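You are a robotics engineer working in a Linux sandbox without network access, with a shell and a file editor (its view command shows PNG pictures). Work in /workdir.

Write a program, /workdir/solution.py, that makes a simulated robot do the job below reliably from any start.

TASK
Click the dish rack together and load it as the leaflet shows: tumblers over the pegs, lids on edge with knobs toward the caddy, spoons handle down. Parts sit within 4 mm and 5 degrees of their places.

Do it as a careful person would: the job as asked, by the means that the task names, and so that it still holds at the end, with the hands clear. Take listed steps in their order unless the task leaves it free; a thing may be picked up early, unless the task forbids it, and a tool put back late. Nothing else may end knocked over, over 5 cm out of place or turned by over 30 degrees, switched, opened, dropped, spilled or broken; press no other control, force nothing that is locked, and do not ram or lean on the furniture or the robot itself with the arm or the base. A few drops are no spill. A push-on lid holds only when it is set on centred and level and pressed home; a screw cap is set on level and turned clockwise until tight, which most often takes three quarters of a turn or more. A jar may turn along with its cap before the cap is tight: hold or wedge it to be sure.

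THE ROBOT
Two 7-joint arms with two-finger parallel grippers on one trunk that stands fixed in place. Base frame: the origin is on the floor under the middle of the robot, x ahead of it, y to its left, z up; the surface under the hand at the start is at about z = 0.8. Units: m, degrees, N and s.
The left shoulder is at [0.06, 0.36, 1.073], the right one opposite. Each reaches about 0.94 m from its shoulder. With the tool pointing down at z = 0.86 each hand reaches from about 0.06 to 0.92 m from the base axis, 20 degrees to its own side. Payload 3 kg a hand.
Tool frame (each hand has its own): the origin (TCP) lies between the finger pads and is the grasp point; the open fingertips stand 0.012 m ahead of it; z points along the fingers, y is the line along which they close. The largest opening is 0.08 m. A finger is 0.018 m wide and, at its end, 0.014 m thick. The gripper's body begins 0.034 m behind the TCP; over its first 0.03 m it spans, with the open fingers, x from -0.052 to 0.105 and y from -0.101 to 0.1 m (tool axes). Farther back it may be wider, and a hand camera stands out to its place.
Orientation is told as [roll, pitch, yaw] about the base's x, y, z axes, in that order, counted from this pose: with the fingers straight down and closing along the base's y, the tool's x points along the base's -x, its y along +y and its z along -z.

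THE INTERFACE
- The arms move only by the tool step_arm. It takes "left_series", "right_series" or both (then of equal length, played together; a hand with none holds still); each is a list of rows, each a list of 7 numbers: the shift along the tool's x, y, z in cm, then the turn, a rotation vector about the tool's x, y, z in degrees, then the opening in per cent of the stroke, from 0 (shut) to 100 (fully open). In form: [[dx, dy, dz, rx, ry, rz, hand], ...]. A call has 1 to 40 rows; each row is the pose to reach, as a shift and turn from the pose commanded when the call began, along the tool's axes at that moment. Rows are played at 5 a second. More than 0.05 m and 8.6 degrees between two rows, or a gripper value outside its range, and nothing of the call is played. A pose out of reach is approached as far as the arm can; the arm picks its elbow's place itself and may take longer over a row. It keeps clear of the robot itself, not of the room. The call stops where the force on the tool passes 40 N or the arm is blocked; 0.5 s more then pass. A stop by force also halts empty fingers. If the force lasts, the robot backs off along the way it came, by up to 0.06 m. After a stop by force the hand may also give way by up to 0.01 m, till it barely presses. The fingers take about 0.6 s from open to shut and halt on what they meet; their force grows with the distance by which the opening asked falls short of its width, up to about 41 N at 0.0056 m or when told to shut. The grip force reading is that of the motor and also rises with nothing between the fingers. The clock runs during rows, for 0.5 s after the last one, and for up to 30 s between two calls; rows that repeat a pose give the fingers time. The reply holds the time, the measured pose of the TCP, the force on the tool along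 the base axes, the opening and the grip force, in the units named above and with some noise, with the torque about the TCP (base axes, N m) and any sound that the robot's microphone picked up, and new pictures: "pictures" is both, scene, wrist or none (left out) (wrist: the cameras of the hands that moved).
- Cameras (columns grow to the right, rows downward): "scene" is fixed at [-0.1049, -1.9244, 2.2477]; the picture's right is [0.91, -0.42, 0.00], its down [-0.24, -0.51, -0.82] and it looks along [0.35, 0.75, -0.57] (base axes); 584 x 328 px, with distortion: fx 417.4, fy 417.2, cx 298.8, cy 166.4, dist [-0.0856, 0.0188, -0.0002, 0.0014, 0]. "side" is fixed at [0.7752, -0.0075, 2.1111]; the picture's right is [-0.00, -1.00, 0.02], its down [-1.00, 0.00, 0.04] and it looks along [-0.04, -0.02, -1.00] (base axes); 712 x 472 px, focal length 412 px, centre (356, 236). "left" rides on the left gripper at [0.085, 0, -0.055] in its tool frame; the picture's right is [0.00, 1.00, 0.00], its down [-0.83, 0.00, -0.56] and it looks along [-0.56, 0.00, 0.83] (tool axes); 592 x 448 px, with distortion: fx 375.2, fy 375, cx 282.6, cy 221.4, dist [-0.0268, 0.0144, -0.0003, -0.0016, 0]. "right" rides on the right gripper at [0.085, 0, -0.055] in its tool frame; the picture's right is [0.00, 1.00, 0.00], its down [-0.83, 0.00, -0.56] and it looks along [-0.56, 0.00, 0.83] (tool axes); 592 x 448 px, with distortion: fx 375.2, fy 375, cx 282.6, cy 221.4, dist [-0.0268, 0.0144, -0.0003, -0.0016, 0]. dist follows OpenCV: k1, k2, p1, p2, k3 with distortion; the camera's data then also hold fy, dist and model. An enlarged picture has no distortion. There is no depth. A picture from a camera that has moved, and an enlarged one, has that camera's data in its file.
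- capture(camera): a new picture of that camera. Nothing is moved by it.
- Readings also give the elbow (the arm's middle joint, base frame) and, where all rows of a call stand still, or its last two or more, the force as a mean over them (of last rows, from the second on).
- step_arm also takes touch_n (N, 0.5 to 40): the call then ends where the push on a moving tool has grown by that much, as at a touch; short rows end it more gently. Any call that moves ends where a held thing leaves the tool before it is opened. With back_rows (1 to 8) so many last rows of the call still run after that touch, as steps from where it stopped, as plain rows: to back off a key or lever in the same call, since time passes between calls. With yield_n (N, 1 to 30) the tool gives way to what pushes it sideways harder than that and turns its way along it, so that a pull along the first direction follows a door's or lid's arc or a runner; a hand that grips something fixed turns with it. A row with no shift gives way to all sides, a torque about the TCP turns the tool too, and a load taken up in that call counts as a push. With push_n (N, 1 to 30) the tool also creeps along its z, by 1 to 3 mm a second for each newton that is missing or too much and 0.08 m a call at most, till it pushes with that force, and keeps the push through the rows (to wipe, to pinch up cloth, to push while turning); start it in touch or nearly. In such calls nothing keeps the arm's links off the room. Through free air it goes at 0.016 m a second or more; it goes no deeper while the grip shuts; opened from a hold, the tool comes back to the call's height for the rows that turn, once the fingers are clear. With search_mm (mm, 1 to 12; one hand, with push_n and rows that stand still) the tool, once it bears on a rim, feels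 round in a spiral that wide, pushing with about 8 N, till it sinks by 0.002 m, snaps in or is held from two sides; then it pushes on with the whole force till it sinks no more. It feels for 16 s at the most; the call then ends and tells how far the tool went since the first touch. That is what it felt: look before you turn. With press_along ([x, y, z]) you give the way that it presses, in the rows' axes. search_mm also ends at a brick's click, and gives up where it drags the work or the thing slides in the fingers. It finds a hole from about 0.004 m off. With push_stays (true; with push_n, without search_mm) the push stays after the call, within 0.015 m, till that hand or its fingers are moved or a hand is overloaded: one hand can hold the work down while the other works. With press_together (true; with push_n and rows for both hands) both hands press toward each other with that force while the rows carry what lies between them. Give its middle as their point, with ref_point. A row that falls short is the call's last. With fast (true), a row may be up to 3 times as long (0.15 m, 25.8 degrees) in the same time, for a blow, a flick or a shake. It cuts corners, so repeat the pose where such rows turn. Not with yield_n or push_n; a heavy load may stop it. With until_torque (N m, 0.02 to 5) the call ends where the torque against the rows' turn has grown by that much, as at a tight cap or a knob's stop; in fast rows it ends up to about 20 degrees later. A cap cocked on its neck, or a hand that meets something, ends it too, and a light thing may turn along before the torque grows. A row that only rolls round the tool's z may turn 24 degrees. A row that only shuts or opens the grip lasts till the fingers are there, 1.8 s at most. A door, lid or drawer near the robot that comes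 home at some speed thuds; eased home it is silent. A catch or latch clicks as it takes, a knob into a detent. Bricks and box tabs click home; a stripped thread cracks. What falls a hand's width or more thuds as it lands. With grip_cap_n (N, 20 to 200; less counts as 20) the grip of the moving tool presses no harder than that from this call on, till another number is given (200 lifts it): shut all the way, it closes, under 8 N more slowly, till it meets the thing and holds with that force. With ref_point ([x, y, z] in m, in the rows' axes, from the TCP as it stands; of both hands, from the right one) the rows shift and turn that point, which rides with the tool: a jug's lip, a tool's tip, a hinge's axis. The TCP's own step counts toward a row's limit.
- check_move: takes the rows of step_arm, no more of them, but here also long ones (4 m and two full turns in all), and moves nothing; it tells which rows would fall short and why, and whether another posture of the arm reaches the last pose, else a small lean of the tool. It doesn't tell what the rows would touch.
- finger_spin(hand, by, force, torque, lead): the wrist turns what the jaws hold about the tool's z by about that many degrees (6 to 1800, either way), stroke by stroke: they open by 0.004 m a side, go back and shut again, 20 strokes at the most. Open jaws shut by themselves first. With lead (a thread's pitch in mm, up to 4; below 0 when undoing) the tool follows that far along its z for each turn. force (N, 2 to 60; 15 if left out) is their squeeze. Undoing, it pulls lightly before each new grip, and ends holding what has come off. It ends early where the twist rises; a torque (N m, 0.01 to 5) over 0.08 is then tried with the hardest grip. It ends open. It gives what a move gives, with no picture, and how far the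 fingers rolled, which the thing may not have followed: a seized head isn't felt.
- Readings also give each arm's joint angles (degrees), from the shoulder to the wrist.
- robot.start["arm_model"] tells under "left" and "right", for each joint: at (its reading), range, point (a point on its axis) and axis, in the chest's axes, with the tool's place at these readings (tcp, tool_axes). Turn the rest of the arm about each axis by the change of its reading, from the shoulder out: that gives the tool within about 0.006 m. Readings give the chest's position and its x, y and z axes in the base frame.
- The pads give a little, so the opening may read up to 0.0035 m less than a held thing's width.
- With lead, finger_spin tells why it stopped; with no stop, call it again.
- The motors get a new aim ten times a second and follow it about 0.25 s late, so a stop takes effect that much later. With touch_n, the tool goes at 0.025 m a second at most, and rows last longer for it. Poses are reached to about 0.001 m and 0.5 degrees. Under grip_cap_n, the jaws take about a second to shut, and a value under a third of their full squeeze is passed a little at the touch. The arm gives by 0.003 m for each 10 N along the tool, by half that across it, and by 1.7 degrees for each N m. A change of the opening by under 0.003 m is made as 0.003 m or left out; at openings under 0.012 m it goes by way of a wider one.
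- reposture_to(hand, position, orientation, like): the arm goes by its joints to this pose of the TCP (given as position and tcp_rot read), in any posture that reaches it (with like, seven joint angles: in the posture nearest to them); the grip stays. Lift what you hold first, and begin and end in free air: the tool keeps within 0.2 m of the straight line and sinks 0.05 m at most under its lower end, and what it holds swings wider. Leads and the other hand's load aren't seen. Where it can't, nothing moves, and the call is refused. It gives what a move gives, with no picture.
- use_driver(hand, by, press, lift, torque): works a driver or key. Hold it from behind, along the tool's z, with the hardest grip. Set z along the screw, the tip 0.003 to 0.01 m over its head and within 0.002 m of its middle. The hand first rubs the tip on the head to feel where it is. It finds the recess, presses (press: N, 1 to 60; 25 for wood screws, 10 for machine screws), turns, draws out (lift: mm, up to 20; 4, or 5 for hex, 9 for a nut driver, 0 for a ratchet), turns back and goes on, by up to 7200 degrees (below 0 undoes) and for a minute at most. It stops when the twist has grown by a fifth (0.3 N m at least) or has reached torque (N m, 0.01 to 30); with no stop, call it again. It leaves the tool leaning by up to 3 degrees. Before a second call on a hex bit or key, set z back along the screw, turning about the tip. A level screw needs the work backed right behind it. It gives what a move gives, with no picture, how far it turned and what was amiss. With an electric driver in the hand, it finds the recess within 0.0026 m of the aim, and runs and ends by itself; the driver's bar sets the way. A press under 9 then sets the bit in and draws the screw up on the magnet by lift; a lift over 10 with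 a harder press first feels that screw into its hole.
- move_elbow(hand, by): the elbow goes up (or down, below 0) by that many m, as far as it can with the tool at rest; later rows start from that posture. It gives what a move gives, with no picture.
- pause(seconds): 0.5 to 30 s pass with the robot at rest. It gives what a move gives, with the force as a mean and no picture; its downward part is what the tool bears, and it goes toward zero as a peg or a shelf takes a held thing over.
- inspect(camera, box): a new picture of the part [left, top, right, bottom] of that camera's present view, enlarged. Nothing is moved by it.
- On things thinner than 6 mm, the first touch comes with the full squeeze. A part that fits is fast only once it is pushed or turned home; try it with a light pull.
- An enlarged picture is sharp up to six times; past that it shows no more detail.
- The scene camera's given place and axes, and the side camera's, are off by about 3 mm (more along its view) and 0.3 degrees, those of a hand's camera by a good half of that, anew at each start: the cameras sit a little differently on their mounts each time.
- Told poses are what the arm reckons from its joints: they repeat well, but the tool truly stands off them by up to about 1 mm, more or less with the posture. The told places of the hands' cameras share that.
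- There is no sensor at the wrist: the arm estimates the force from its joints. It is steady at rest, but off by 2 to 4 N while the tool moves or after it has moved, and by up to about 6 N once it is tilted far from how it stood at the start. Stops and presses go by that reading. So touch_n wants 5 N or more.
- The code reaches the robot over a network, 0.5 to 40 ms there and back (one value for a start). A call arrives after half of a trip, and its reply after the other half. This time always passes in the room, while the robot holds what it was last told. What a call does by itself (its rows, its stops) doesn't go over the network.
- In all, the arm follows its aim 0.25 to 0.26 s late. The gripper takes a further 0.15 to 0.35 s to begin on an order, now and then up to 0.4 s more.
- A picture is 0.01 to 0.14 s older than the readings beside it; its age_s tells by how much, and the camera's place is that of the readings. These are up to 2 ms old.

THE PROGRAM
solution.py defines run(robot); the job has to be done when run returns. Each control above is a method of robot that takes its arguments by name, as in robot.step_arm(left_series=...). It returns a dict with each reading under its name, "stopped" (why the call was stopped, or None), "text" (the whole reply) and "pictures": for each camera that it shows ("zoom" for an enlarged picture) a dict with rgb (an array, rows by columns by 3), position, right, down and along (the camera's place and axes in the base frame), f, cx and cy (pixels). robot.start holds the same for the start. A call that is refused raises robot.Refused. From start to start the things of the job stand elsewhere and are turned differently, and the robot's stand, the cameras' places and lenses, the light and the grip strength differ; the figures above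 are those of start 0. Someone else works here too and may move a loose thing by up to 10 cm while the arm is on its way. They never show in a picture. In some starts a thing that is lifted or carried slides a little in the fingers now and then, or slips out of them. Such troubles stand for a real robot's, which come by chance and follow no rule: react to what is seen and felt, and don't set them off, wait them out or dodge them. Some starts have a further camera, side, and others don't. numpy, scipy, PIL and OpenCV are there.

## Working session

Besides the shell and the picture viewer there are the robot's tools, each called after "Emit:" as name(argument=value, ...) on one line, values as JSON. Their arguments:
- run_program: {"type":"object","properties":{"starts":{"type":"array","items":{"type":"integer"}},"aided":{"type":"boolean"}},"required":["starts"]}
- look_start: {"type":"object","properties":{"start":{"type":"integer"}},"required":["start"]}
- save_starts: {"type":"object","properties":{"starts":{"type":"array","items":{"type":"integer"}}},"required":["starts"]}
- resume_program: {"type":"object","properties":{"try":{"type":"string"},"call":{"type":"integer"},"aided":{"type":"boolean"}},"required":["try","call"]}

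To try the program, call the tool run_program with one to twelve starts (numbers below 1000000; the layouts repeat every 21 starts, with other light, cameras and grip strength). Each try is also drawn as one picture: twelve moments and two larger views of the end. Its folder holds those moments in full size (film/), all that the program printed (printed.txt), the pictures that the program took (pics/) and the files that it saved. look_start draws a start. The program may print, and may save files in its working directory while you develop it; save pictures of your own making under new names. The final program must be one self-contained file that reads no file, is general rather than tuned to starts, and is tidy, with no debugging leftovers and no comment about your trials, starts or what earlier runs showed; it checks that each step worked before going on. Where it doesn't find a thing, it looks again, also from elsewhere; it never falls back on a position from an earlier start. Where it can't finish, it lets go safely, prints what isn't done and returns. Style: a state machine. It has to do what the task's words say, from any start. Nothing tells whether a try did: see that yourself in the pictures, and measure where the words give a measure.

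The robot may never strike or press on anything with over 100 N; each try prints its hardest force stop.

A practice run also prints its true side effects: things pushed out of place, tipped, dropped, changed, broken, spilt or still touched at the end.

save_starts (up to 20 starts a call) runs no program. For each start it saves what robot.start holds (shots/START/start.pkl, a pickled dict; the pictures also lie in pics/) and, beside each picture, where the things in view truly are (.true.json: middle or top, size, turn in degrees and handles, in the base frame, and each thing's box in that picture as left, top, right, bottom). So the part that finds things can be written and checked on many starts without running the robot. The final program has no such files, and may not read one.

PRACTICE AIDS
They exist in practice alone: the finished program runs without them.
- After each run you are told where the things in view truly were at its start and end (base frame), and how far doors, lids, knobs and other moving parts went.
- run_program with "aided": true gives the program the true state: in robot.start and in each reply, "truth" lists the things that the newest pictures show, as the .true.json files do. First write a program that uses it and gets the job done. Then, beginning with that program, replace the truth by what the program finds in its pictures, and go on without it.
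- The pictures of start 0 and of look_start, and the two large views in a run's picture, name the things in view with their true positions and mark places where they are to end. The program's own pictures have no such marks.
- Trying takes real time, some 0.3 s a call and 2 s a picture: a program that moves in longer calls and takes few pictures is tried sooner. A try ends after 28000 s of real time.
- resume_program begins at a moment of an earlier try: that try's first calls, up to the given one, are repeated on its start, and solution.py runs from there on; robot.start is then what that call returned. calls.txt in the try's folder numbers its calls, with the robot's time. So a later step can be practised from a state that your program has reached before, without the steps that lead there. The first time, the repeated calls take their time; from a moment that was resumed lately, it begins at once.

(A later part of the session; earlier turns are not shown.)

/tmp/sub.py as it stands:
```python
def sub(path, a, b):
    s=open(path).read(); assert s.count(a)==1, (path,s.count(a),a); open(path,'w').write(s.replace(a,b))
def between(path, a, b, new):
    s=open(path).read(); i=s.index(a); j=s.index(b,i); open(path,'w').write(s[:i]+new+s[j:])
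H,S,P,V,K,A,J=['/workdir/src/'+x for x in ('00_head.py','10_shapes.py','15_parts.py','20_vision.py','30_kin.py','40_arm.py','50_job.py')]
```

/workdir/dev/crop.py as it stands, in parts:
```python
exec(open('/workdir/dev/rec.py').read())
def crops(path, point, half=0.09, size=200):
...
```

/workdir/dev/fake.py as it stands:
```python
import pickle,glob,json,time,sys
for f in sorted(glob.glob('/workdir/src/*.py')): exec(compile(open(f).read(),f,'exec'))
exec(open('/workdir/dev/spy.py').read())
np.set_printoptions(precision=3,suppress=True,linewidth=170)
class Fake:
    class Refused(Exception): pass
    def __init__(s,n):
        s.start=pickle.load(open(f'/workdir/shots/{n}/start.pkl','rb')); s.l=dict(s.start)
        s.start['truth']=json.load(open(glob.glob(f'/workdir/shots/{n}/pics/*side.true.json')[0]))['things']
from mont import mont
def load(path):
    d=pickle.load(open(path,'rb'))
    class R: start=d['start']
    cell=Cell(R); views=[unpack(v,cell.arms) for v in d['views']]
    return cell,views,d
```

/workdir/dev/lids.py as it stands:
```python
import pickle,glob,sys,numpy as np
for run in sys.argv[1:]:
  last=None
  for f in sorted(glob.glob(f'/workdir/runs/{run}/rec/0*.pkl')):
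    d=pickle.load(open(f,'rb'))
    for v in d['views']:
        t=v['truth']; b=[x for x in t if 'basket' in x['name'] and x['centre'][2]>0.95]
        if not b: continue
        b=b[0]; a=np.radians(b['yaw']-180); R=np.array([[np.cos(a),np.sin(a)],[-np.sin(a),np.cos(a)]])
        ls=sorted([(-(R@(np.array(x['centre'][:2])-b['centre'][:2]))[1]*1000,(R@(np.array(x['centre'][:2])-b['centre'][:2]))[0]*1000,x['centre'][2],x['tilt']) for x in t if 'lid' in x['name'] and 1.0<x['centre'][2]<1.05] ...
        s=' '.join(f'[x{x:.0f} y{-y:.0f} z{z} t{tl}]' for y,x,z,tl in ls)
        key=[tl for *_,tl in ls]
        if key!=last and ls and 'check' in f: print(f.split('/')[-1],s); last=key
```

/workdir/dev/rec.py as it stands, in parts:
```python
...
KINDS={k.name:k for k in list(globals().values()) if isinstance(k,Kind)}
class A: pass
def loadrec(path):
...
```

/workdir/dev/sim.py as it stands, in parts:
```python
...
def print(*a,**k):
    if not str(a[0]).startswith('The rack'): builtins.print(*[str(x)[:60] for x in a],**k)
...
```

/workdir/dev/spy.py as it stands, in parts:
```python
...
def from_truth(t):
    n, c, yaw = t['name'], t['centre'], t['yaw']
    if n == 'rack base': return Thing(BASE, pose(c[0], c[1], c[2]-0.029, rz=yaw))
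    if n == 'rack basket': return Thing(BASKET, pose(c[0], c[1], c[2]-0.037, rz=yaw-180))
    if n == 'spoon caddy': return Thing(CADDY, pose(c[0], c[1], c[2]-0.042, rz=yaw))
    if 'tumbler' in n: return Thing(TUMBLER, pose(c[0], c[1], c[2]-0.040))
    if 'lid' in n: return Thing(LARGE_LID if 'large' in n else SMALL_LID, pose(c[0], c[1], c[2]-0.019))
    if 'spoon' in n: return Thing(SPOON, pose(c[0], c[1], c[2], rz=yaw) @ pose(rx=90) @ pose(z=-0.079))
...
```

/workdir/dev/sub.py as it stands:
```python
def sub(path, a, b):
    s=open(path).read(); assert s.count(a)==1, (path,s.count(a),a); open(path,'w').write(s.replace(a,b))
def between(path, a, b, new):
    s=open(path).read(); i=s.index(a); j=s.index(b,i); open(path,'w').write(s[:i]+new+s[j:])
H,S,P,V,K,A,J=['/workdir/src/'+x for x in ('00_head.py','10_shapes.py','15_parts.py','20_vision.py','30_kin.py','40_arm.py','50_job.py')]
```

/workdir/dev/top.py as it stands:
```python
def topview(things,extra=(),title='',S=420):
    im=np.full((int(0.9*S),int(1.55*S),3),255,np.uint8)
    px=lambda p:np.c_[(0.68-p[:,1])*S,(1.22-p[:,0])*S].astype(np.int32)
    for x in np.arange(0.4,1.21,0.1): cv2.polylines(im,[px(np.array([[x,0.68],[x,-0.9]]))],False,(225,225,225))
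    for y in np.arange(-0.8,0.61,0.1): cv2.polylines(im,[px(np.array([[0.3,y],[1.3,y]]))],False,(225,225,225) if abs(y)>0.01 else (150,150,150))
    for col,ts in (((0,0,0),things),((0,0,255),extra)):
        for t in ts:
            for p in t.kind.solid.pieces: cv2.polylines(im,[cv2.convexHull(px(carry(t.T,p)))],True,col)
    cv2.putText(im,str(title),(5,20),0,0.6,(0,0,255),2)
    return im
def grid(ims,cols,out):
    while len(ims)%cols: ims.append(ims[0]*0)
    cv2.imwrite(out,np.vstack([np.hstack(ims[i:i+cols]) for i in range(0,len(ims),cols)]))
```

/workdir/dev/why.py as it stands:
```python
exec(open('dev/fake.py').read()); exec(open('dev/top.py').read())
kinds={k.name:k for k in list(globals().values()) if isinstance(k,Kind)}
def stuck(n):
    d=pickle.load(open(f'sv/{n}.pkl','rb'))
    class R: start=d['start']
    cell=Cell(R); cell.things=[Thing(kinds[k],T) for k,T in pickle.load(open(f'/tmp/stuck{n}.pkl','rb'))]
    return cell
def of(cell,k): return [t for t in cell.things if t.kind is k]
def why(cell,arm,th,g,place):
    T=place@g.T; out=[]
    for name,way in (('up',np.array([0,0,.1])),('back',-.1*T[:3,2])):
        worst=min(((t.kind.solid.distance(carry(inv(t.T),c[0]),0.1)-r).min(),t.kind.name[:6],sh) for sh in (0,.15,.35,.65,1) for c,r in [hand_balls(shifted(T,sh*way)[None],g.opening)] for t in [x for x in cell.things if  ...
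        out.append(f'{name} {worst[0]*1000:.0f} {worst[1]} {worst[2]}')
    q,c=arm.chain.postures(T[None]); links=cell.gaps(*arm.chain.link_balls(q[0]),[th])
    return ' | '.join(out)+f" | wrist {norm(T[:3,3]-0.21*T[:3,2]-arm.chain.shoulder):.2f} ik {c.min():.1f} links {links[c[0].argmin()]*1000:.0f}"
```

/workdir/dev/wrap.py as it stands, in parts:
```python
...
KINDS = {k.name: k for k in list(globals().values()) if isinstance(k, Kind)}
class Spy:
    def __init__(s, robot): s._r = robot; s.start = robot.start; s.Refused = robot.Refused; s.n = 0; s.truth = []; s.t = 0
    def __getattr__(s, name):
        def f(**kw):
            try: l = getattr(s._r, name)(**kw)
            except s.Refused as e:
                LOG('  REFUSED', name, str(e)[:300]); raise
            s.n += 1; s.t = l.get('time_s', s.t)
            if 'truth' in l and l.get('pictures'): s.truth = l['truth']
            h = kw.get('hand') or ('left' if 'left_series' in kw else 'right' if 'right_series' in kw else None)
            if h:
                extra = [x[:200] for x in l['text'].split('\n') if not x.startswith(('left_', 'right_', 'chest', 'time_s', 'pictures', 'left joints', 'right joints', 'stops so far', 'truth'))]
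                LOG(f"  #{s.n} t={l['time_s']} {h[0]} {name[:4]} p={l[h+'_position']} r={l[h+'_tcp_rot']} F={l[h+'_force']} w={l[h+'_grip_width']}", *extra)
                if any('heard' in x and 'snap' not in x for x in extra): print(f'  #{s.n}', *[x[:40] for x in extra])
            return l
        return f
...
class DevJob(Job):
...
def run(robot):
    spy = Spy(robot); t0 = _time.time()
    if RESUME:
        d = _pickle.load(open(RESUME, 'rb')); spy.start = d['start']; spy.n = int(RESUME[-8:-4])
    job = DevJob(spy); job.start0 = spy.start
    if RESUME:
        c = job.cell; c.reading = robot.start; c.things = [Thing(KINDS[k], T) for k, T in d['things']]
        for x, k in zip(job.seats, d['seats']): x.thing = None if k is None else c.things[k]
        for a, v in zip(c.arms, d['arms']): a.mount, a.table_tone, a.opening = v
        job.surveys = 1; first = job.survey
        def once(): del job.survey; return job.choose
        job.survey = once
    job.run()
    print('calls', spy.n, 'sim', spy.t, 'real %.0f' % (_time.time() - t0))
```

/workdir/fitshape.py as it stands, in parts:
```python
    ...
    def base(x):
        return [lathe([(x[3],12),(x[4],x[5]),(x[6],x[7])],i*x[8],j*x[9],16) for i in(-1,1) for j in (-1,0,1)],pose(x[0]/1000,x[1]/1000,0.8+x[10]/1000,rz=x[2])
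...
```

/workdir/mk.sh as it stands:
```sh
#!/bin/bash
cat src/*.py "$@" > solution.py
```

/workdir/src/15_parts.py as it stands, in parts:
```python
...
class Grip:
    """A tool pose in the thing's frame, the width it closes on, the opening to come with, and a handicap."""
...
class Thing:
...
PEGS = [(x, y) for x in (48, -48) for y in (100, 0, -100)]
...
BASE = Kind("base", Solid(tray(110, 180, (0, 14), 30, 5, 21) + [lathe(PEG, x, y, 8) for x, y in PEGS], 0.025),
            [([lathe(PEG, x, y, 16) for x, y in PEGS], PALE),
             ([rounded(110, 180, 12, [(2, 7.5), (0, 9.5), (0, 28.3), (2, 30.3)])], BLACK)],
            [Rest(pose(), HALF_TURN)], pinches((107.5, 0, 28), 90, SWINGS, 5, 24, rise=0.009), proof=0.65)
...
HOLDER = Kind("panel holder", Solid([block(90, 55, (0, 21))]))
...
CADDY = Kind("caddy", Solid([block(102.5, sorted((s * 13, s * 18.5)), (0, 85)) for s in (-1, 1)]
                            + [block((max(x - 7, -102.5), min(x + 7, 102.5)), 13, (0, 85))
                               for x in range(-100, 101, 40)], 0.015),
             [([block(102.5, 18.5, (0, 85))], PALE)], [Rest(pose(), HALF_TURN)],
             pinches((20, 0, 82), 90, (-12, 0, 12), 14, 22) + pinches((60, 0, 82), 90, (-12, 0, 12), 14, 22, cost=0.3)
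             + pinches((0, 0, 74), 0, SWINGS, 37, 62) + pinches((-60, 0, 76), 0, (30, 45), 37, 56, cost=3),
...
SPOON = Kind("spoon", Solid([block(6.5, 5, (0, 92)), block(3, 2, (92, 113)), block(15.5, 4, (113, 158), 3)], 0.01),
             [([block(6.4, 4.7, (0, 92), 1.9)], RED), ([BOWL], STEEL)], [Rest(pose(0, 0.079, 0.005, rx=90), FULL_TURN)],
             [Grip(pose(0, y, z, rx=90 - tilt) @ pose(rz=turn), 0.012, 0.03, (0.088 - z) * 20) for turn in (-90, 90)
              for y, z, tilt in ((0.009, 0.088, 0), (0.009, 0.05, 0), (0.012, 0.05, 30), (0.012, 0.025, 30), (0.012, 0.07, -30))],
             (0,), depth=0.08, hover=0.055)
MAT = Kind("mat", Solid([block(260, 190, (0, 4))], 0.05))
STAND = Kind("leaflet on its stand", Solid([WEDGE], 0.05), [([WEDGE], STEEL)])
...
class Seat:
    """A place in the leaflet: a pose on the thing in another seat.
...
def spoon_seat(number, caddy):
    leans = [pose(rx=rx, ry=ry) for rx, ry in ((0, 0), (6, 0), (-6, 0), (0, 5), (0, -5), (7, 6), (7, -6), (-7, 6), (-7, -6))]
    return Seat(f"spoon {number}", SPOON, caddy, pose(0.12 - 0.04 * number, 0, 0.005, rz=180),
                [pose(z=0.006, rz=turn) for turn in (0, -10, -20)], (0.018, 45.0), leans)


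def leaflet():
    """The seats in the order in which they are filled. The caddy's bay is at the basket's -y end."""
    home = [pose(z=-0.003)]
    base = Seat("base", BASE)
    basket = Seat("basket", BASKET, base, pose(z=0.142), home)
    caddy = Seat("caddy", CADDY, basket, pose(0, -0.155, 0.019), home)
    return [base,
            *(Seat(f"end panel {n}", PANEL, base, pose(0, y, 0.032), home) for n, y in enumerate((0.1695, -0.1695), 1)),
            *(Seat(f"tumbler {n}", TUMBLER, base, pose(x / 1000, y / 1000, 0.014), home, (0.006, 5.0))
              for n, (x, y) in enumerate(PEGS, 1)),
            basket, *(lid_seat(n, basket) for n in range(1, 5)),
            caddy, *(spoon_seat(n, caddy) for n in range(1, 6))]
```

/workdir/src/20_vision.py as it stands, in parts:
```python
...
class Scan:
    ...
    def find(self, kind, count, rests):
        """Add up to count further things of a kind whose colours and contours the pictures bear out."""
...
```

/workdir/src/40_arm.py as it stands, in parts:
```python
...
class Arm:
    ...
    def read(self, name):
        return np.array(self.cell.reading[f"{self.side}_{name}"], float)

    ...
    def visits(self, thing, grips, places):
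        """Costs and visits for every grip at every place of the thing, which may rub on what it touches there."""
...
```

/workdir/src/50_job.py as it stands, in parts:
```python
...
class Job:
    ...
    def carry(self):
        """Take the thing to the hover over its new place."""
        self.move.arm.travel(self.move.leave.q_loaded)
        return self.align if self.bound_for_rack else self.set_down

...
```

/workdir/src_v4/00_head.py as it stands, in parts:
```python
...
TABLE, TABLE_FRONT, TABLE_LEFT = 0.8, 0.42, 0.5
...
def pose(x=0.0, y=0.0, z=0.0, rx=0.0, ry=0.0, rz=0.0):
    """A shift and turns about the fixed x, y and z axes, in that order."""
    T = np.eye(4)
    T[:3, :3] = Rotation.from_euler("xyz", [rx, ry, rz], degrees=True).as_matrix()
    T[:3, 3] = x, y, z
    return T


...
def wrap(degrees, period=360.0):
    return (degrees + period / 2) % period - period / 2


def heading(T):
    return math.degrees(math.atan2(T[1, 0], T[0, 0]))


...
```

```bash
cd /workdir && python - <<'EOF'
exec(open('dev/why.py').read())
cell=stuck(7); cad=of(cell,CADDY)[0]; sp=of(cell,SPOON)[0]; base=of(cell,BASE)[0]
seats=leaflet(); S=[s for s in seats if s.kind is SPOON]; S[0].carrier.thing=cad
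print(base.T[:3,3],heading(base.T),heading(cad.T))
for k in (0,1,5,6):
    for e in S[0].entries: print(k,why(cell,cell.arms[1],sp,SPOON.grips[k],S[0].T@e))
rack=[t for t in cell.things if t.kind not in (MAT,STAND,HOLDER,SPOON)]; T0=[t.T for t in rack]; B=base.T.copy()
for x in (0.74,0.76,0.78):
  for y in (-0.14,-0.08,-0.02):
    row=[]
    for yaw in (-8,-4,0,4,8):
        M=pose(x,y,TABLE,rz=yaw)@inv(B)
        for t,T in zip(rack,T0): t.T=M@T
        ends=np.array([S[0].T@e for e in S[0].entries]+[S[0].T@pose(z=0.006,rz=r) for r in (10,-30,-40)])
        c=np.minimum(*[a.visits(sp,SPOON.grips,ends)[0].min(0) for a in cell.arms]); row.append(' '.join('%2.0f'%min(v,99) for v in c))
    print(x,y,' | '.join(row))
EOF
```

```text
[ 0.77 -0.09  0.8 ] 7.999999999999984 7.999999999999984
0 up -1 spoon 0.35 | back 4 caddy 0 | wrist 0.85 ik inf links -75
0 up -1 spoon 0.35 | back 2 caddy 0 | wrist 0.81 ik inf links 40
0 up -7 caddy 0 | back -7 caddy 0 | wrist 0.77 ik 0.6 links 40
1 up -12 caddy 0 | back -12 caddy 0 | wrist 0.85 ik inf links 16
1 up -12 caddy 0 | back -12 caddy 0 | wrist 0.81 ik inf links 40
1 up -12 caddy 0 | back -12 caddy 0 | wrist 0.77 ik 0.6 links 40
5 up -1 spoon 0.35 | back 4 caddy 0 | wrist 0.85 ik inf links 40
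5 up -1 spoon 0.35 | back 2 caddy 0 | wrist 0.81 ik inf links 40
5 up -7 caddy 0 | back -7 caddy 0 | wrist 0.77 ik 0.6 links 40
6 up -12 caddy 0 | back -12 caddy 0 | wrist 0.85 ik inf links 40
6 up -12 caddy 0 | back -12 caddy 0 | wrist 0.81 ik inf links 40
6 up -12 caddy 0 | back -12 caddy 0 | wrist 0.77 ik 0.7 links 40
0.74 -0.14  2  3 99  3 99 99 |  2  3 99 99 99 99 |  2  3 99 99 99 99 | 99  3 99 99 99 99 | 99  4 99 99 99 99
0.74 -0.08  2  3 99  3 99 99 |  2  3 99  3 99 99 |  2  3 99 99 99 99 | 99  3 99 99 99 99 | 99  3 99 99 99 99
0.74 -0.02  2  3 99  3 99 99 |  2  3 99  3 99 99 |  2  3 99 99 99 99 |  3  3 99 99 99 99 | 99  3 99 99 99 99
0.76 -0.14  2  3 99  4 99 99 |  2  3 99 99 99 99 | 99  3 99 99 99 99 | 99  3 99 99 99 99 | 99 99 99 99 99 99
0.76 -0.08  2  3 99  3 99 99 |  2  3 99 99 99 99 |  3  3 99 99 99 99 | 99  3 99 99 99 99 | 99 99 99 99 99 99
0.76 -0.02  2  3 99  3 99 99 |  2  3 99 99 99 99 |  3  3 99 99 99 99 | 99  3 99 99 99 99 | 99  4 99 99 99 99
0.78 -0.14  2  3 99 99 99 99 |  3  3 99 99 99 99 | 99  3 99 99 99 99 | 99 99 99 99 99 99 | 99 99 99 99 99 99
0.78 -0.08  2  3 99 99 99 99 |  3  3 99 99 99 99 | 99  3 99 99 99 99 | 99  4 99 99 99 99 | 99 99 99 99 99 99
0.78 -0.02  2  3 99  3 99 99 |  2  3 99 99 99 99 | 99  3 99 99 99 99 | 99  3 99 99 99 99 | 99 99 99 99 99 99
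```

```bash
cd /workdir && cat > dev/e21.py <<'EOF'
exec(open('dev/why.py').read())
cell=stuck(7); cad=of(cell,CADDY)[0]; sps=of(cell,SPOON); base=of(cell,BASE)[0]
seats=leaflet(); S=[s for s in seats if s.kind is SPOON]; S[0].carrier.thing=cad
grips=[Grip(pose(0, y, z, rx=90 - tilt) @ pose(rz=turn), 0.012, 0.03) for y, z, tilt in ((0.009, 0.088, 0), (0.0115, 0.086, -20)) for turn in (-90, 90)]
cell.things=[t for t in cell.things if t not in sps]; rack=[t for t in cell.things if t.kind not in (MAT,STAND,HOLDER)]; T0=[t.T for t in rack]; B=base.T.copy(); all_=list(cell.things)
E=[pose(z=z,rz=r) for z in (0.006,0.018) for r in (10,0,-10,-20,-30,-45)]
for x,y,yaw in ((0.76,-0.1,0),(0.77,-0.09,8),(0.8,-0.1,4),(0.82,-0.1,10),(0.70,-0.15,-8),(0.76,-0.2,0)):
    M=pose(x,y,TABLE,rz=yaw)@inv(B)
    for t,T in zip(rack,T0): t.T=M@T
    for n in (0,1,4):
        cell.things=all_+[Thing(SPOON,S[k].T) for k in range(n)]
        c=np.minimum(*[a.visits(sps[0],grips,np.array([S[n].T@e for e in E]))[0] for a in cell.arms])
        print((x,y,yaw),n,' | '.join(' '.join('%2.0f'%v if v<99 else ' .' for v in r) for r in (c[:2].min(0),c[2:].min(0))))
EOF
python dev/e21.py
```

```text
(0.76, -0.1, 0) 0  .  3  3  .  .  .  .  2  1  2  2  . |  .  .  .  .  .  .  .  .  1  1  1  1
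(0.76, -0.1, 0) 1  .  2  3  .  .  .  .  .  3  2  2  3 |  .  .  .  .  .  .  .  2  1  1  1  1
(0.76, -0.1, 0) 4  2  2  3  2  2  2  .  .  2  2  2  2 |  .  .  .  .  .  .  2  2  1  1  1  1
(0.77, -0.09, 8) 0  .  .  .  .  .  .  .  .  .  2  2  . |  .  .  .  .  .  .  .  .  .  1  1  2
(0.77, -0.09, 8) 1  .  .  3  .  .  .  .  .  3  2  2  2 |  .  .  .  .  .  .  .  .  2  1  1  1
(0.77, -0.09, 8) 4  3  2  2  2  2  2  .  .  2  2  2  2 |  .  .  .  .  .  .  2  2  1  1  1  1
(0.8, -0.1, 4) 0  .  .  .  .  .  .  .  .  .  2  2  . |  .  .  .  .  .  .  .  .  .  1  1  .
(0.8, -0.1, 4) 1  .  .  3  .  .  .  .  .  3  2  2  2 |  .  .  .  .  .  .  .  .  2  1  1  1
(0.8, -0.1, 4) 4  3  2  2  2  2  2  .  .  2  2  2  2 |  .  .  .  .  .  .  2  2  1  1  1  1
(0.82, -0.1, 10) 0  .  .  .  .  .  .  .  .  .  .  .  . |  .  .  .  .  .  .  .  .  .  .  .  2
(0.82, -0.1, 10) 1  .  .  .  .  .  .  .  .  .  3  2  2 |  .  .  .  .  .  .  .  .  .  .  1  1
(0.82, -0.1, 10) 4  .  2  3  2  2  2  .  .  3  2  1  2 |  .  .  .  .  .  .  .  2  1  1  1  1
(0.7, -0.15, -8) 0  3  2  3  .  .  .  1  1  1  2  2  . |  .  .  .  .  .  .  1  1  1  1  1  1
(0.7, -0.15, -8) 1  3  2  3  .  .  .  .  .  2  2  2  . |  .  .  .  .  .  .  2  2  1  1  1  1
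(0.7, -0.15, -8) 4  2  2  3  2  2  3  .  .  3  2  2  3 |  .  .  .  .  .  .  2  2  2  1  1  2
(0.76, -0.2, 0) 0  .  .  3  .  .  .  .  .  2  2  2  . |  .  .  .  .  .  .  .  .  1  1  1  1
(0.76, -0.2, 0) 1  .  2  3  .  .  .  .  .  3  2  2  2 |  .  .  .  .  .  .  .  3  1  1  1  1
(0.76, -0.2, 0) 4  3  2  2  2  2  2  .  .  2  2  2  2 |  .  .  .  .  .  .  2  2  1  1  1  1
```

```bash
cd /workdir && python - <<'EOF'
exec(open('/workdir/dev/sub.py').read())
sub(P,'''    return Seat(f"spoon {number}", SPOON, caddy, pose(0.12 - 0.04 * number, 0, 0.005, rz=180),
                [pose(z=0.006, rz=turn) for turn in (0, -10, -20)], (0.018, 45.0), leans)''','''    entries = [pose(z=z, rz=turn) for z, turn in ((0.006, 0), (0.006, -10), (0.006, -20), (0.018, -21), (0.018, -34))]
    return Seat(f"spoon {number}", SPOON, caddy, pose(0.12 - 0.04 * number, 0, 0.005, rz=180), entries, (0.018, 45.0),
                leans)''')
sub(P,"home, (0.006, 5.0))","home, (0.006, 7.0))")
EOF
python dev/sim.py 7 | cut -c1-700; echo "RESUME='/workdir/runs/028_start5/rec/state0132.pkl'" > dev/e22.py; cat >> dev/e22.py <<'EOF'
_init=DevJob.__init__
def _i(s,r): _init(s,r); s.troubles=1; s.in_doubt=True
DevJob.__init__=_i
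EOF
./mk.sh dev/wrap.py dev/e22.py; grep -n "tumbler 6" -A0 runs/028_start{3,16,17}/log.txt | tail -30 | cut -c1-200
```

```text
7 53s 382 149 bas:r9/5@0.77,-0.09,-172 h12:3 end:l5/2 h23:2 end:r5/1 h23:2 tum:r4/3 h24:3 tum:r5/2 h19:4 tum:r7/2 h28:2 tum:r2/2 h16:2 tum:r0/1 h24:2 tum:r7/2 h24:4 bas:l5/3 h24:2 lid:r1/3 h35:3 lid:r2/2 h35:3 lid:r2/4 h31:4 lid:r3/4 h33:3 cadP:l0/4@0.64,0.22,-90 h17:1 cad:r5/2 h42:4 spo:r0/8 h38:3 spo:r0/9 h37:3 spo:r0/6 h37:3 spo:r0/7 h39:3 spo:r0/7 h37:3
--
runs/028_start16/log.txt:388:STATE carry tumbler 6
--
runs/028_start16/log.txt:393:STATE align tumbler 6
--
runs/028_start16/log.txt:402:STATE insert tumbler 6
--
runs/028_start16/log.txt:404:STATE release tumbler 6
--
runs/028_start16/log.txt:408:STATE check tumbler 6
--
runs/028_start16/log.txt:410:#282 tumbler 6 r7/2 [0.3 -1.7 0.8] 1.9 
--
runs/028_start17/log.txt:338:STATE choose tumbler 6
runs/028_start17/log.txt:339:#246 tumbler 6 r7/2 [460.4 -597.9 843.9] [711.9 -189.2 811.0]
runs/028_start17/log.txt:340:STATE approach tumbler 6
--
runs/028_start17/log.txt:349:STATE grasp tumbler 6
--
runs/028_start17/log.txt:353:STATE carry tumbler 6
--
runs/028_start17/log.txt:358:STATE align tumbler 6
--
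runs/028_start17/log.txt:367:STATE insert tumbler 6
--
runs/028_start17/log.txt:369:STATE release tumbler 6
--
runs/028_start17/log.txt:373:STATE check tumbler 6
--
runs/028_start17/log.txt:375:#246 tumbler 6 r7/2 [0.3 -0.7 1.3] 4.8 
```

Emit:
resume_program(try="028_start5", call=132, aided=true)

```text
start 5: the program crashed; ended at 193 s after 0 calls; force stops 0; side effects: none; picture: runs/029_start5/film.png
truly, at the start (base frame, m): rack base middle [0.813, -0.056, 0.829], turned -79.0 degrees; small tumbler middle [0.463, -0.438, 0.844], turned -87.0 degrees; small tumbler middle [0.468, -0.543, 0.844], turned -87.0 degrees; small tumbler middle [0.473, -0.648, 0.844], turned -87.0 degrees; small tumbler middle [0.557, -0.433, 0.844], turned -87.0 degrees; small tumbler middle [0.563, -0.538, 0.844], turned -87.0 degrees; small tumbler middle [0.568, -0.643, 0.844], turned -87.0 degrees; rack basket middle [0.944, 0.342, 0.837], turned -57.0 degrees; large washed lid middle [0.848, -0.325, 0.822], turned 7.0 degrees; large washed lid middle [0.867, -0.663, 0.823], turned -171.0 degrees; small washed lid middle [0.683, -0.447, 0.823], turned -87.0 degrees; small washed lid middle [0.675, -0.626, 0.823], turned -175.0 degrees; spoon caddy middle [0.494, 0.451, 0.842], turned 52.0 degrees; red-handled spoon middle [0.495, 0.025, 0.805], turned 98.0 degrees; red-handled spoon middle [0.52, -0.048, 0.805], turned 94.0 degrees; red-handled spoon middle [0.507, -0.115, 0.805], turned 88.0 degrees
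truly, at the end (base frame, m): rack base middle [0.76, -0.061, 0.829], turned -176.0 degrees; small tumbler middle [0.463, -0.438, 0.844], turned -87.0 degrees; small tumbler middle [0.468, -0.543, 0.844], turned -87.0 degrees; small tumbler middle [0.473, -0.648, 0.844], turned -87.0 degrees; small tumbler middle [0.616, -0.505, 0.829], turned 72.0 degrees; small tumbler middle [0.562, -0.539, 0.844], turned -87.0 degrees; small tumbler middle [0.568, -0.643, 0.844], turned -87.0 degrees; rack basket middle [0.944, 0.342, 0.837], turned -57.0 degrees; large washed lid middle [0.848, -0.325, 0.822], turned 7.0 degrees; large washed lid middle [0.867, -0.663, 0.823], turned -171.0 degrees; small washed lid middle [0.683, -0.447, 0.823], turned -87.0 degrees; small washed lid middle [0.675, -0.626, 0.823], turned -175.0 degrees; spoon caddy middle [0.494, 0.451, 0.842], turned 52.0 degrees; red-handled spoon middle [0.495, 0.025, 0.805], turned 98.0 degrees; red-handled spoon middle [0.52, -0.048, 0.805], turned 94.0 degrees; red-handled spoon middle [0.507, -0.115, 0.805], turned 88.0 degrees
Traceback (most recent call last):
  File "solution.py", line 1801, in run
    c = job.cell; c.reading = robot.start; c.things = [Thing(KINDS[k], T) for k, T in d['things']]
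                                                             ~~~~~^^^
KeyError: 'mat with the leaflet behind it'
```

```bash
cd /workdir && python - <<'EOF'
exec(open('/workdir/dev/sub.py').read())
sub('dev/wrap.py',"class Spy:","KINDS['mat with the leaflet behind it'] = MAT\nclass Spy:")
sub('dev/wrap.py',"        for a, v in zip(c.arms, d['arms'])","        if not job.find(STAND): c.things.append(Thing(STAND, job.find(MAT)[0].T @ pose(0.29, 0.34)))\n        for a, v in zip(c.arms, d['arms'])")
sub('dev/rec.py',"class A: pass","KINDS['mat with the leaflet behind it'] = MAT\nclass A: pass")
EOF
./mk.sh dev/wrap.py dev/e22.py
```

```text
(no output)
```

Emit:
resume_program(try="028_start5", call=132, aided=true)

```text
start 5: the program ran to its end; ended at 1062 s after 593 calls; force stops 0; side effects: none; picture: runs/030_start5/film.png
truly, at the start (base frame, m): rack base middle [0.813, -0.056, 0.829], turned -79.0 degrees; small tumbler middle [0.463, -0.438, 0.844], turned -87.0 degrees; small tumbler middle [0.468, -0.543, 0.844], turned -87.0 degrees; small tumbler middle [0.473, -0.648, 0.844], turned -87.0 degrees; small tumbler middle [0.557, -0.433, 0.844], turned -87.0 degrees; small tumbler middle [0.563, -0.538, 0.844], turned -87.0 degrees; small tumbler middle [0.568, -0.643, 0.844], turned -87.0 degrees; rack basket middle [0.944, 0.342, 0.837], turned -57.0 degrees; large washed lid middle [0.848, -0.325, 0.822], turned 7.0 degrees; large washed lid middle [0.867, -0.663, 0.823], turned -171.0 degrees; small washed lid middle [0.683, -0.447, 0.823], turned -87.0 degrees; small washed lid middle [0.675, -0.626, 0.823], turned -175.0 degrees; spoon caddy middle [0.494, 0.451, 0.842], turned 52.0 degrees; red-handled spoon middle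 [0.495, 0.025, 0.805], turned 98.0 degrees; red-handled spoon middle [0.52, -0.048, 0.805], turned 94.0 degrees; red-handled spoon middle [0.507, -0.115, 0.805], turned 88.0 degrees
truly, at the end (base frame, m): rack base middle [0.76, -0.061, 0.829], turned -176.0 degrees; small tumbler middle [0.808, -0.057, 0.854], turned 22.0 degrees; small tumbler middle [0.705, 0.035, 0.854], turned -67.0 degrees; small tumbler middle [0.72, -0.165, 0.854], turned 21.0 degrees; small tumbler middle [0.8, 0.042, 0.854], turned 79.0 degrees; small tumbler middle [0.814, -0.156, 0.854], turned -12.0 degrees; small tumbler middle [0.712, -0.064, 0.854], turned -67.0 degrees; rack basket middle [0.761, -0.062, 0.979], turned -176.0 degrees; large washed lid middle [0.753, 0.062, 1.04], turned -179.0 degrees; large washed lid middle [0.757, -0.009, 1.039], turned -174.0 degrees; small washed lid middle [0.761, -0.077, 1.023], turned 179.0 degrees; small washed lid middle [0.766, -0.146, 1.023], turned -176.0 degrees; spoon caddy middle [0.771, -0.217, 1.003], turned 4.0 degrees; red-handled spoon middle [0.693, -0.223, 1.045], turned -176.0 degrees; red-handled spoon middle [0.731, -0.211, 1.045], turned -176.0 degrees; red-handled spoon middle [0.771, -0.217, 1.045], turned -176.0 degrees
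survey 2 missing []
#276 tumbler 5 grasp: the tumbler has left the hand
survey 3 missing []
#483 lid 4 align: the small lid has slid too far in the fingers
survey 4 missing []
The rack is clicked together and loaded.
calls 719 sim 1061.9 real 983
```

```bash
cd /workdir && grep -E "^#|TROUBLE|^survey" runs/030_start5/log.txt | cut -c1-150; grep -B14 -A3 "slid too far" runs/030_start5/log.txt | cut -c1-220; python dev/lids.py 030_start5
```

```text
survey 2 missing []
#162 tumbler 1 r8/8 [616.4 -505.0 828.8] [801.5 41.3 811.0]
#162 tumbler 1 r8/8 [-1.7 -0.4 0.7] 1.8 
#187 tumbler 2 r5/2 [463.3 -438.8 843.9] [808.7 -58.6 811.0]
#187 tumbler 2 r5/2 [0.7 0.0 1.0] 0.2 
#214 tumbler 3 r7/2 [563.4 -539.0 843.3] [814.9 -157.0 811.0]
#214 tumbler 3 r7/2 [0.1 1.5 0.8] 0.1 
#240 tumbler 4 r4/2 [468.7 -543.3 843.5] [705.9 35.6 811.0]
#240 tumbler 4 r4/2 [-0.5 -0.5 0.4] 0.8 
#266 tumbler 5 r1/1 [569.0 -643.1 843.4] [712.8 -64.8 811.0]
TROUBLE the tumbler has left the hand
survey 3 missing []
#312 tumbler 5 r1/1 [573.1 -641.3 843.0] [712.6 -64.4 811.0]
#312 tumbler 5 r1/1 [0.5 -0.6 0.4] 0.4 
#337 tumbler 6 r7/2 [474.2 -648.2 843.5] [719.0 -163.6 811.0]
#337 tumbler 6 r7/2 [-0.1 1.2 1.3] 1.5 
#363 basket l65/4 [946.0 340.4 837.7] [761.0 -63.3 939.0]
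#363 basket l65/4 [-0.1 0.7 -0.4] 0.3 
#388 lid 1 r1/4 [850.5 -325.9 819.9] [749.6 84.2 1039.1]
#388 lid 1 r1/4 [0.6 -2.7 -1.0] 2.6 
#415 lid 2 r2/2 [867.3 -662.8 822.7] [754.3 16.8 1039.1]
#415 lid 2 r2/2 [0.2 -2.9 -1.2] 2.8 
#441 lid 3 r1/4 [683.8 -447.1 822.7] [759.0 -53.9 1021.9]
#441 lid 3 r1/4 [-0.2 -1.2 -0.9] 3.4 
#467 lid 4 r3/4 [675.1 -626.7 822.5] [763.7 -125.3 1022.0]
TROUBLE the small lid has slid too far in the fingers
survey 4 missing []
#535 lid 4 r3/4 [675.8 -629.1 822.8] [765.0 -125.9 1022.0]
#535 lid 4 r3/4 [0.3 -1.7 -1.6] 3.1 
#559 caddy r22/6 [495.4 449.1 842.3] [770.3 -217.3 957.7]
#559 caddy r22/6 [0.3 0.2 -0.2] 0.5 
#586 spoon 1 r0/9 [502.0 -248.0 804.8] [850.8 -211.4 971.8]
#586 spoon 1 r0/9 [0.5 0.7 -0.3] 1.2 
#612 spoon 2 r0/7 [499.5 -175.6 805.4] [810.7 -213.8 971.6]
#612 spoon 2 r0/7 [0.5 -0.2 0.4] 1.4 
#638 spoon 3 r0/6 [507.5 -116.2 805.3] [771.2 -216.7 971.5]
#638 spoon 3 r0/6 [-0.8 -0.0 0.3] 1.1 
#664 spoon 4 r0/6 [520.2 -49.2 805.6] [731.5 -219.7 971.3]
#664 spoon 4 r0/6 [-1.3 9.0 -0.4] 6.9 
#691 spoon 5 r0/7 [495.5 23.2 805.4] [693.6 -222.6 971.2]
#691 spoon 5 r0/7 [0.9 -0.4 0.2] 0.8 
  #475 t=696.4 r step p=[0.6734, -0.6239, 0.8322] r=[-0.2, -34.6, -74.5] F=[-1.3, 0.3, 0.9] w=0.0253
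  #476 t=697.3 r step p=[0.6735, -0.6234, 0.8426] r=[-0.3, -34.6, -74.4] F=[-1.4, -0.1, -0.8] w=0.0253
  #477 t=698.4 r step p=[0.6733, -0.624, 0.9028] r=[-0.3, -34.6, -74.5] F=[-0.1, 1.1, -0.7] w=0.0253
STATE carry lid 4
  #478 t=700.5 r repo p=[0.6619, -0.5359, 0.9685] r=[-5.7, 26.3, -105.7] F=[-1.0, 2.8, -0.1] w=0.0253
  #479 t=701.7 r repo p=[0.7415, -0.2721, 1.1392] r=[0.3, 35.2, -92.4] F=[-0.9, 1.9, -1.5] w=0.0253
  #480 t=703.0 r repo p=[0.766, -0.1538, 1.0982] r=[0.4, 53.4, -85.8] F=[-1.8, 2.8, -2.3] w=0.0253
STATE align lid 4
  #481 t=705.6 l repo p=[0.5575, -0.0686, 1.1809] r=[0.1, -35.7, -20.0] F=[0.1, 0.3, 0.0] w=0.0801
    fit@482 align small lid [0.7 -0.7 -0.6] [-0.1 -4.9 -0.1] s=0.65 n=51 | basket [0.9 -0.3 0.3] [-0.1 0.1 0.0] s=0.76 n=70
    fit@482 align small lid [0.6 -0.6 -0.6] [-0.1 -0.0 -0.0] s=0.66 n=54 | basket [0.9 -0.4 0.3] [-0.1 0.1 0.0] s=0.75 n=70
    fit@482 align small lid [-1.8 -0.8 0.7] [0.0 -4.1 0.1] s=0.33 n=29 | basket [1.0 -0.6 0.5] [-0.1 0.1 0.0] s=0.75 n=69
    fit@482 align small lid [0.6 -0.6 -0.6] [-0.1 5.0 -0.0] s=0.66 n=54 | basket [0.9 -0.3 0.3] [-0.1 0.1 0.0] s=0.75 n=70
    fit@482 align small lid [-1.4 -0.3 0.9] [0.3 -2.5 -0.2] s=0.20 n=17 | basket [1.0 -1.0 0.6] [-0.1 0.1 0.0] s=0.69 n=62
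TROUBLE the small lid has slid too far in the fingers
STATE recover lid 4
  #484 t=709.5 l repo p=[0.3717, 0.4991, 1.2489] r=[-0.1, -10.1, 23.9] F=[0.8, 0.8, -0.4] w=0.0801
STATE carry lid 4
0414_check_lid.pkl [x1 y124 z1.04 t91]
0440_check_lid.pkl [x1 y124 z1.04 t91] [x1 y53 z1.039 t93]
0466_check_lid.pkl [x-0 y124 z1.04 t91] [x-0 y53 z1.039 t93] [x-1 y-15 z1.023 t91]
0558_check_lid.pkl [x1 y124 z1.04 t91] [x-0 y53 z1.039 t93] [x-1 y-15 z1.023 t91] [x-1 y-84 z1.023 t91]
0611_check_spoon.pkl [x1 y124 z1.04 t91] [x-0 y53 z1.039 t93] [x-1 y-15 z1.023 t92] [x-1 y-84 z1.023 t91]
```

View /workdir/runs/030_start5/film.png

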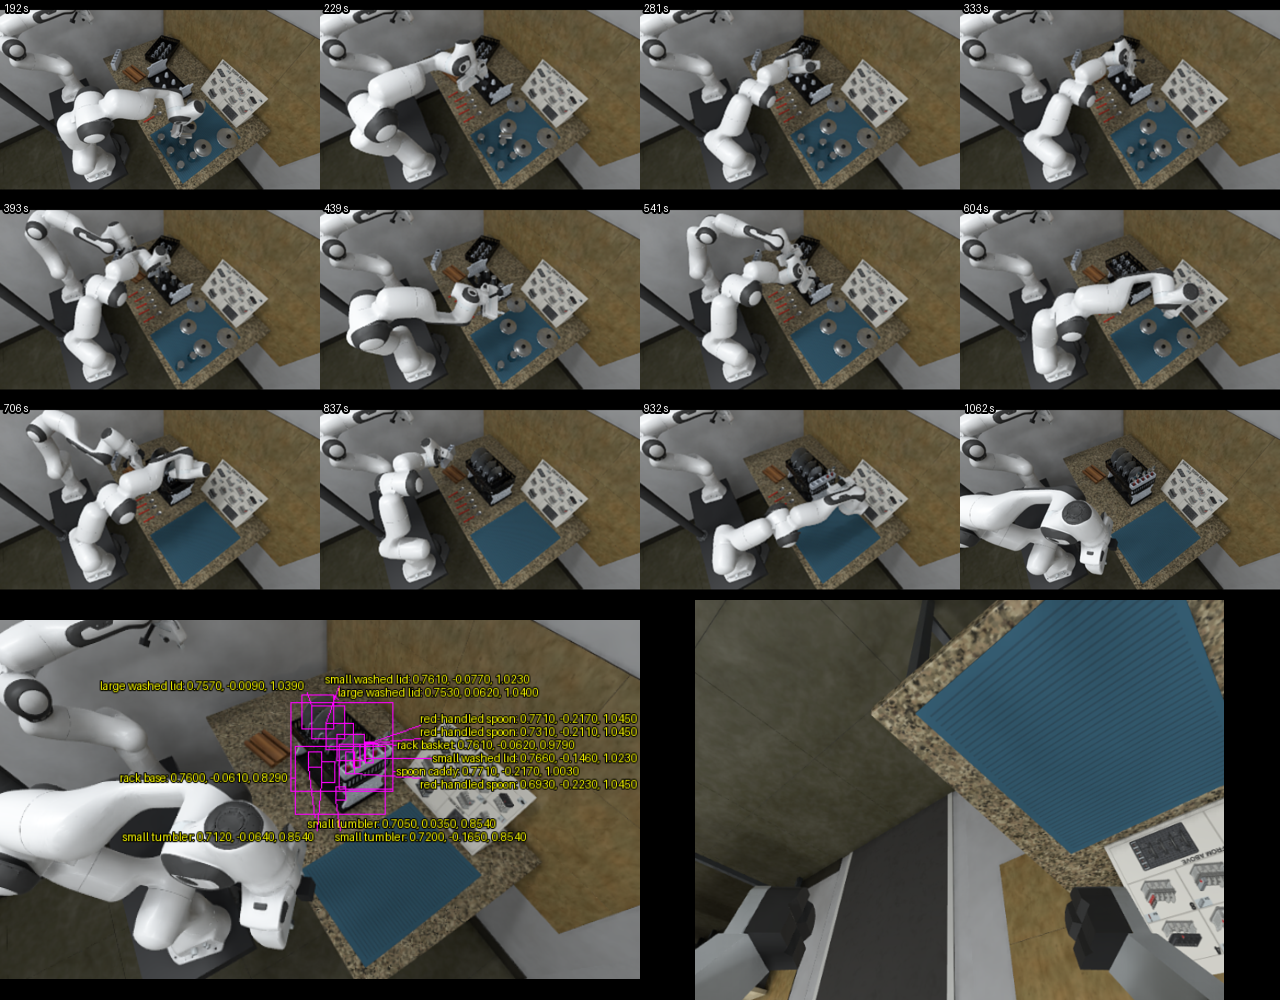

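```bash
cd /workdir && cat > dev/tum.py <<'EOF'
exec(open('/workdir/dev/rec.py').read().split("if __name__")[0])
for r in sys.argv[1:]:
    last=None; print(r)
    for p in sorted(glob.glob(f'runs/{r}/rec/0*_[ac]*.pkl')):
        d=pickle.load(open(p,'rb')); t=d['views'][-1]['truth']; b=[x for x in t if x['name']=='rack base']
        if not b or 'spoon' in p or 'lid' in p: continue
        B=from_truth(b[0]).T; B=B@pose(rz=180*(B[0,0]<0)); out=[]
        for x in t:
            if 'tumbler' in x['name']:
                c=carry(inv(B),x['centre'])*1000
                k=np.argmin([norm(c[:2]-q) for q in PEGS])
                if norm(c[:2]-PEGS[k])<20 and c[2]<60: out.append((int(k)+1,*[int(round(v)) for v in c[:2]-PEGS[k]],x.get('tilt')))
        if 'check' in p: print(' ',os.path.basename(p),sorted(out))
EOF
python dev/tum.py 028_start3 028_start16 028_start17; sed -n 358,375p runs/028_start17/log.txt | cut -c1-170
```

```text
028_start3
  0047_check_base.pkl []
  0080_check_panel.pkl []
  0113_check_panel.pkl []
  0137_check_tumbler.pkl [(1, 1, -1, 180)]
  0206_check_tumbler.pkl [(1, 1, -1, 180), (2, 1, -1, 180)]
  0232_check_tumbler.pkl [(1, 1, -1, 180), (2, 1, -1, 180), (3, 1, -1, 180)]
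  0258_check_tumbler.pkl [(1, 1, -1, 180), (2, 1, -1, 180), (3, 1, -1, 180), (4, 1, 0, 180)]
  0283_check_tumbler.pkl [(1, 1, -1, 180), (2, 1, -1, 180), (3, 1, -1, 180), (4, 1, 0, 180), (5, 1, 0, 180)]
  0334_check_basket.pkl [(1, 1, -1, 180), (2, 1, -1, 180), (3, 1, -1, 180), (4, 1, 0, 180), (5, 1, 0, 180), (6, 2, -4, 180)]
  0454_check_caddy.pkl [(1, 1, -1, 180), (2, 1, -1, 180), (3, 1, -1, 180), (4, 1, 0, 180), (5, 1, 0, 180), (6, 2, -4, 180)]
  0481_check_caddy.pkl [(1, 1, -1, 180), (2, 1, -1, 180), (3, 1, -1, 180), (4, 1, 0, 180), (5, 1, 0, 180), (6, 2, -4, 180)]
028_start16
  0048_check_base.pkl []
  0078_check_panel.pkl []
  0110_check_panel.pkl []
  0134_check_tumbler.pkl [(1, 1, -1, 180)]
  0160_check_tumbler.pkl [(1, 1, -1, 180), (2, 0, 0, 180)]
  0230_check_tumbler.pkl [(1, 1, -1, 180), (2, 0, 0, 180), (3, 0, 0, 180)]
  0256_check_tumbler.pkl [(1, 1, -1, 180), (2, 0, 0, 180), (3, 0, 0, 180), (4, 0, -1, 180)]
  0281_check_tumbler.pkl [(1, 1, -1, 180), (2, 0, 0, 180), (3, 0, 0, 180), (4, 0, -1, 180), (5, 0, -1, 180)]
  0546_check_caddy.pkl [(1, 1, -1, 180), (2, 0, 0, 180), (3, 0, 0, 180), (4, 0, -1, 180), (5, 0, -1, 180), (6, 1, -5, 180)]
  0573_check_caddy.pkl [(1, 1, -1, 180), (2, 0, 0, 180), (3, 0, 0, 180), (4, 0, -1, 180), (5, 0, -1, 180), (6, 1, -5, 180)]
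028_start17
  0048_check_base.pkl []
  0081_check_panel.pkl []
  0119_check_panel.pkl []
  0143_check_tumbler.pkl [(1, -1, 1, 180)]
  0168_check_tumbler.pkl [(1, -1, 1, 180), (2, 0, 1, 180)]
  0194_check_tumbler.pkl [(1, -1, 1, 180), (2, 0, 1, 180), (3, 0, 0, 180)]
  0220_check_tumbler.pkl [(1, -1, 1, 180), (2, 0, 1, 180), (3, 0, 0, 180), (4, -1, 0, 180)]
  0245_check_tumbler.pkl [(1, -1, 1, 180), (2, 0, 1, 180), (3, 0, 0, 180), (4, -1, 0, 180), (5, 0, 1, 180)]
  0297_check_basket.pkl [(1, -1, 1, 180), (2, 0, 1, 180), (3, 0, 0, 180), (4, -1, 0, 180), (5, 0, 1, 180), (6, 2, -5, 180)]
  0430_check_caddy.pkl [(1, -1, 1, 180), (2, 0, 1, 180), (3, 0, 0, 180), (4, -1, 0, 180), (5, 0, 1, 180), (6, 2, -5, 180)]
STATE align tumbler 6
  #261 t=355.3 l repo p=[0.6758, 0.015, 1.0077] r=[-0.2, -35.6, -79.9] F=[-1.4, -0.2, 1.7] w=0.0799
    fit@262 align tumbler [1.1 -0.5 -1.1] [-0.3 0.1 -0.1] s=0.81 n=72 | base [1.5 -1.7 -0.1] [-0.1 0.1 -0.2] s=0.85 n=42
  #264 t=356.4 r step p=[0.7124, -0.1902, 0.9339] r=[0.1, 35.7, 120.2] F=[-0.4, 0.3, 0.0] w=0.0456
    fit@265 align tumbler [-0.3 0.0 0.1] [-0.1 -0.1 0.0] s=0.78 n=72 | base [0.4 -0.8 -0.1] [-0.0 0.1 -0.2] s=0.78 n=30
    fit@265 align tumbler [-0.3 0.0 0.1] [-0.1 4.9 0.0] s=0.78 n=72 | base [0.4 -0.7 -0.1] [-0.0 0.1 -0.2] s=0.79 n=32
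    fit@265 align tumbler [-0.3 0.0 0.1] [-0.1 -5.1 0.0] s=0.79 n=72 | base [0.4 -0.8 -0.1] [-0.0 0.1 -0.2] s=0.79 n=34
    fit@265 align tumbler [-0.8 0.1 -1.3] [-0.1 3.1 -0.1] s=0.83 n=76 | base [-0.4 0.2 -0.2] [-0.1 0.1 0.1] s=0.69 n=2
  #267 t=358.0 r step p=[0.7137, -0.1924, 0.9319] r=[-0.3, 42.9, 120.0] F=[-0.4, -1.1, 0.1] w=0.0456
STATE insert tumbler 6
  #268 t=361.0 r step p=[0.7132, -0.1917, 0.882] r=[-0.3, 42.9, 119.9] F=[-0.4, 0.4, -0.3] w=0.0456 stopped in row 2 (right hand): the force on the tool changed by as muc
STATE release tumbler 6
  #269 t=362.3 r step p=[0.7132, -0.1916, 0.882] r=[-0.3, 42.9, 119.9] F=[-0.3, 0.5, 0.2] w=0.0734
  #270 t=363.6 r step p=[0.7131, -0.1915, 0.9828] r=[-0.2, 42.8, 120.0] F=[-2.0, -0.1, -1.0] w=0.0734
  #271 t=364.8 r step p=[0.7132, -0.1917, 0.9826] r=[-0.2, 42.8, 120.0] F=[-1.7, 0.0, -0.2] w=0.0794
STATE check tumbler 6
    fit@272 check tumbler [0.1 -0.9 1.2] [4.3 2.3 -0.1] s=0.81 n=73 | base [-0.4 -0.2 -0.2] [-0.0 0.1 0.1] s=0.97 n=28
#246 tumbler 6 r7/2 [0.3 -0.7 1.3] 4.8 
```

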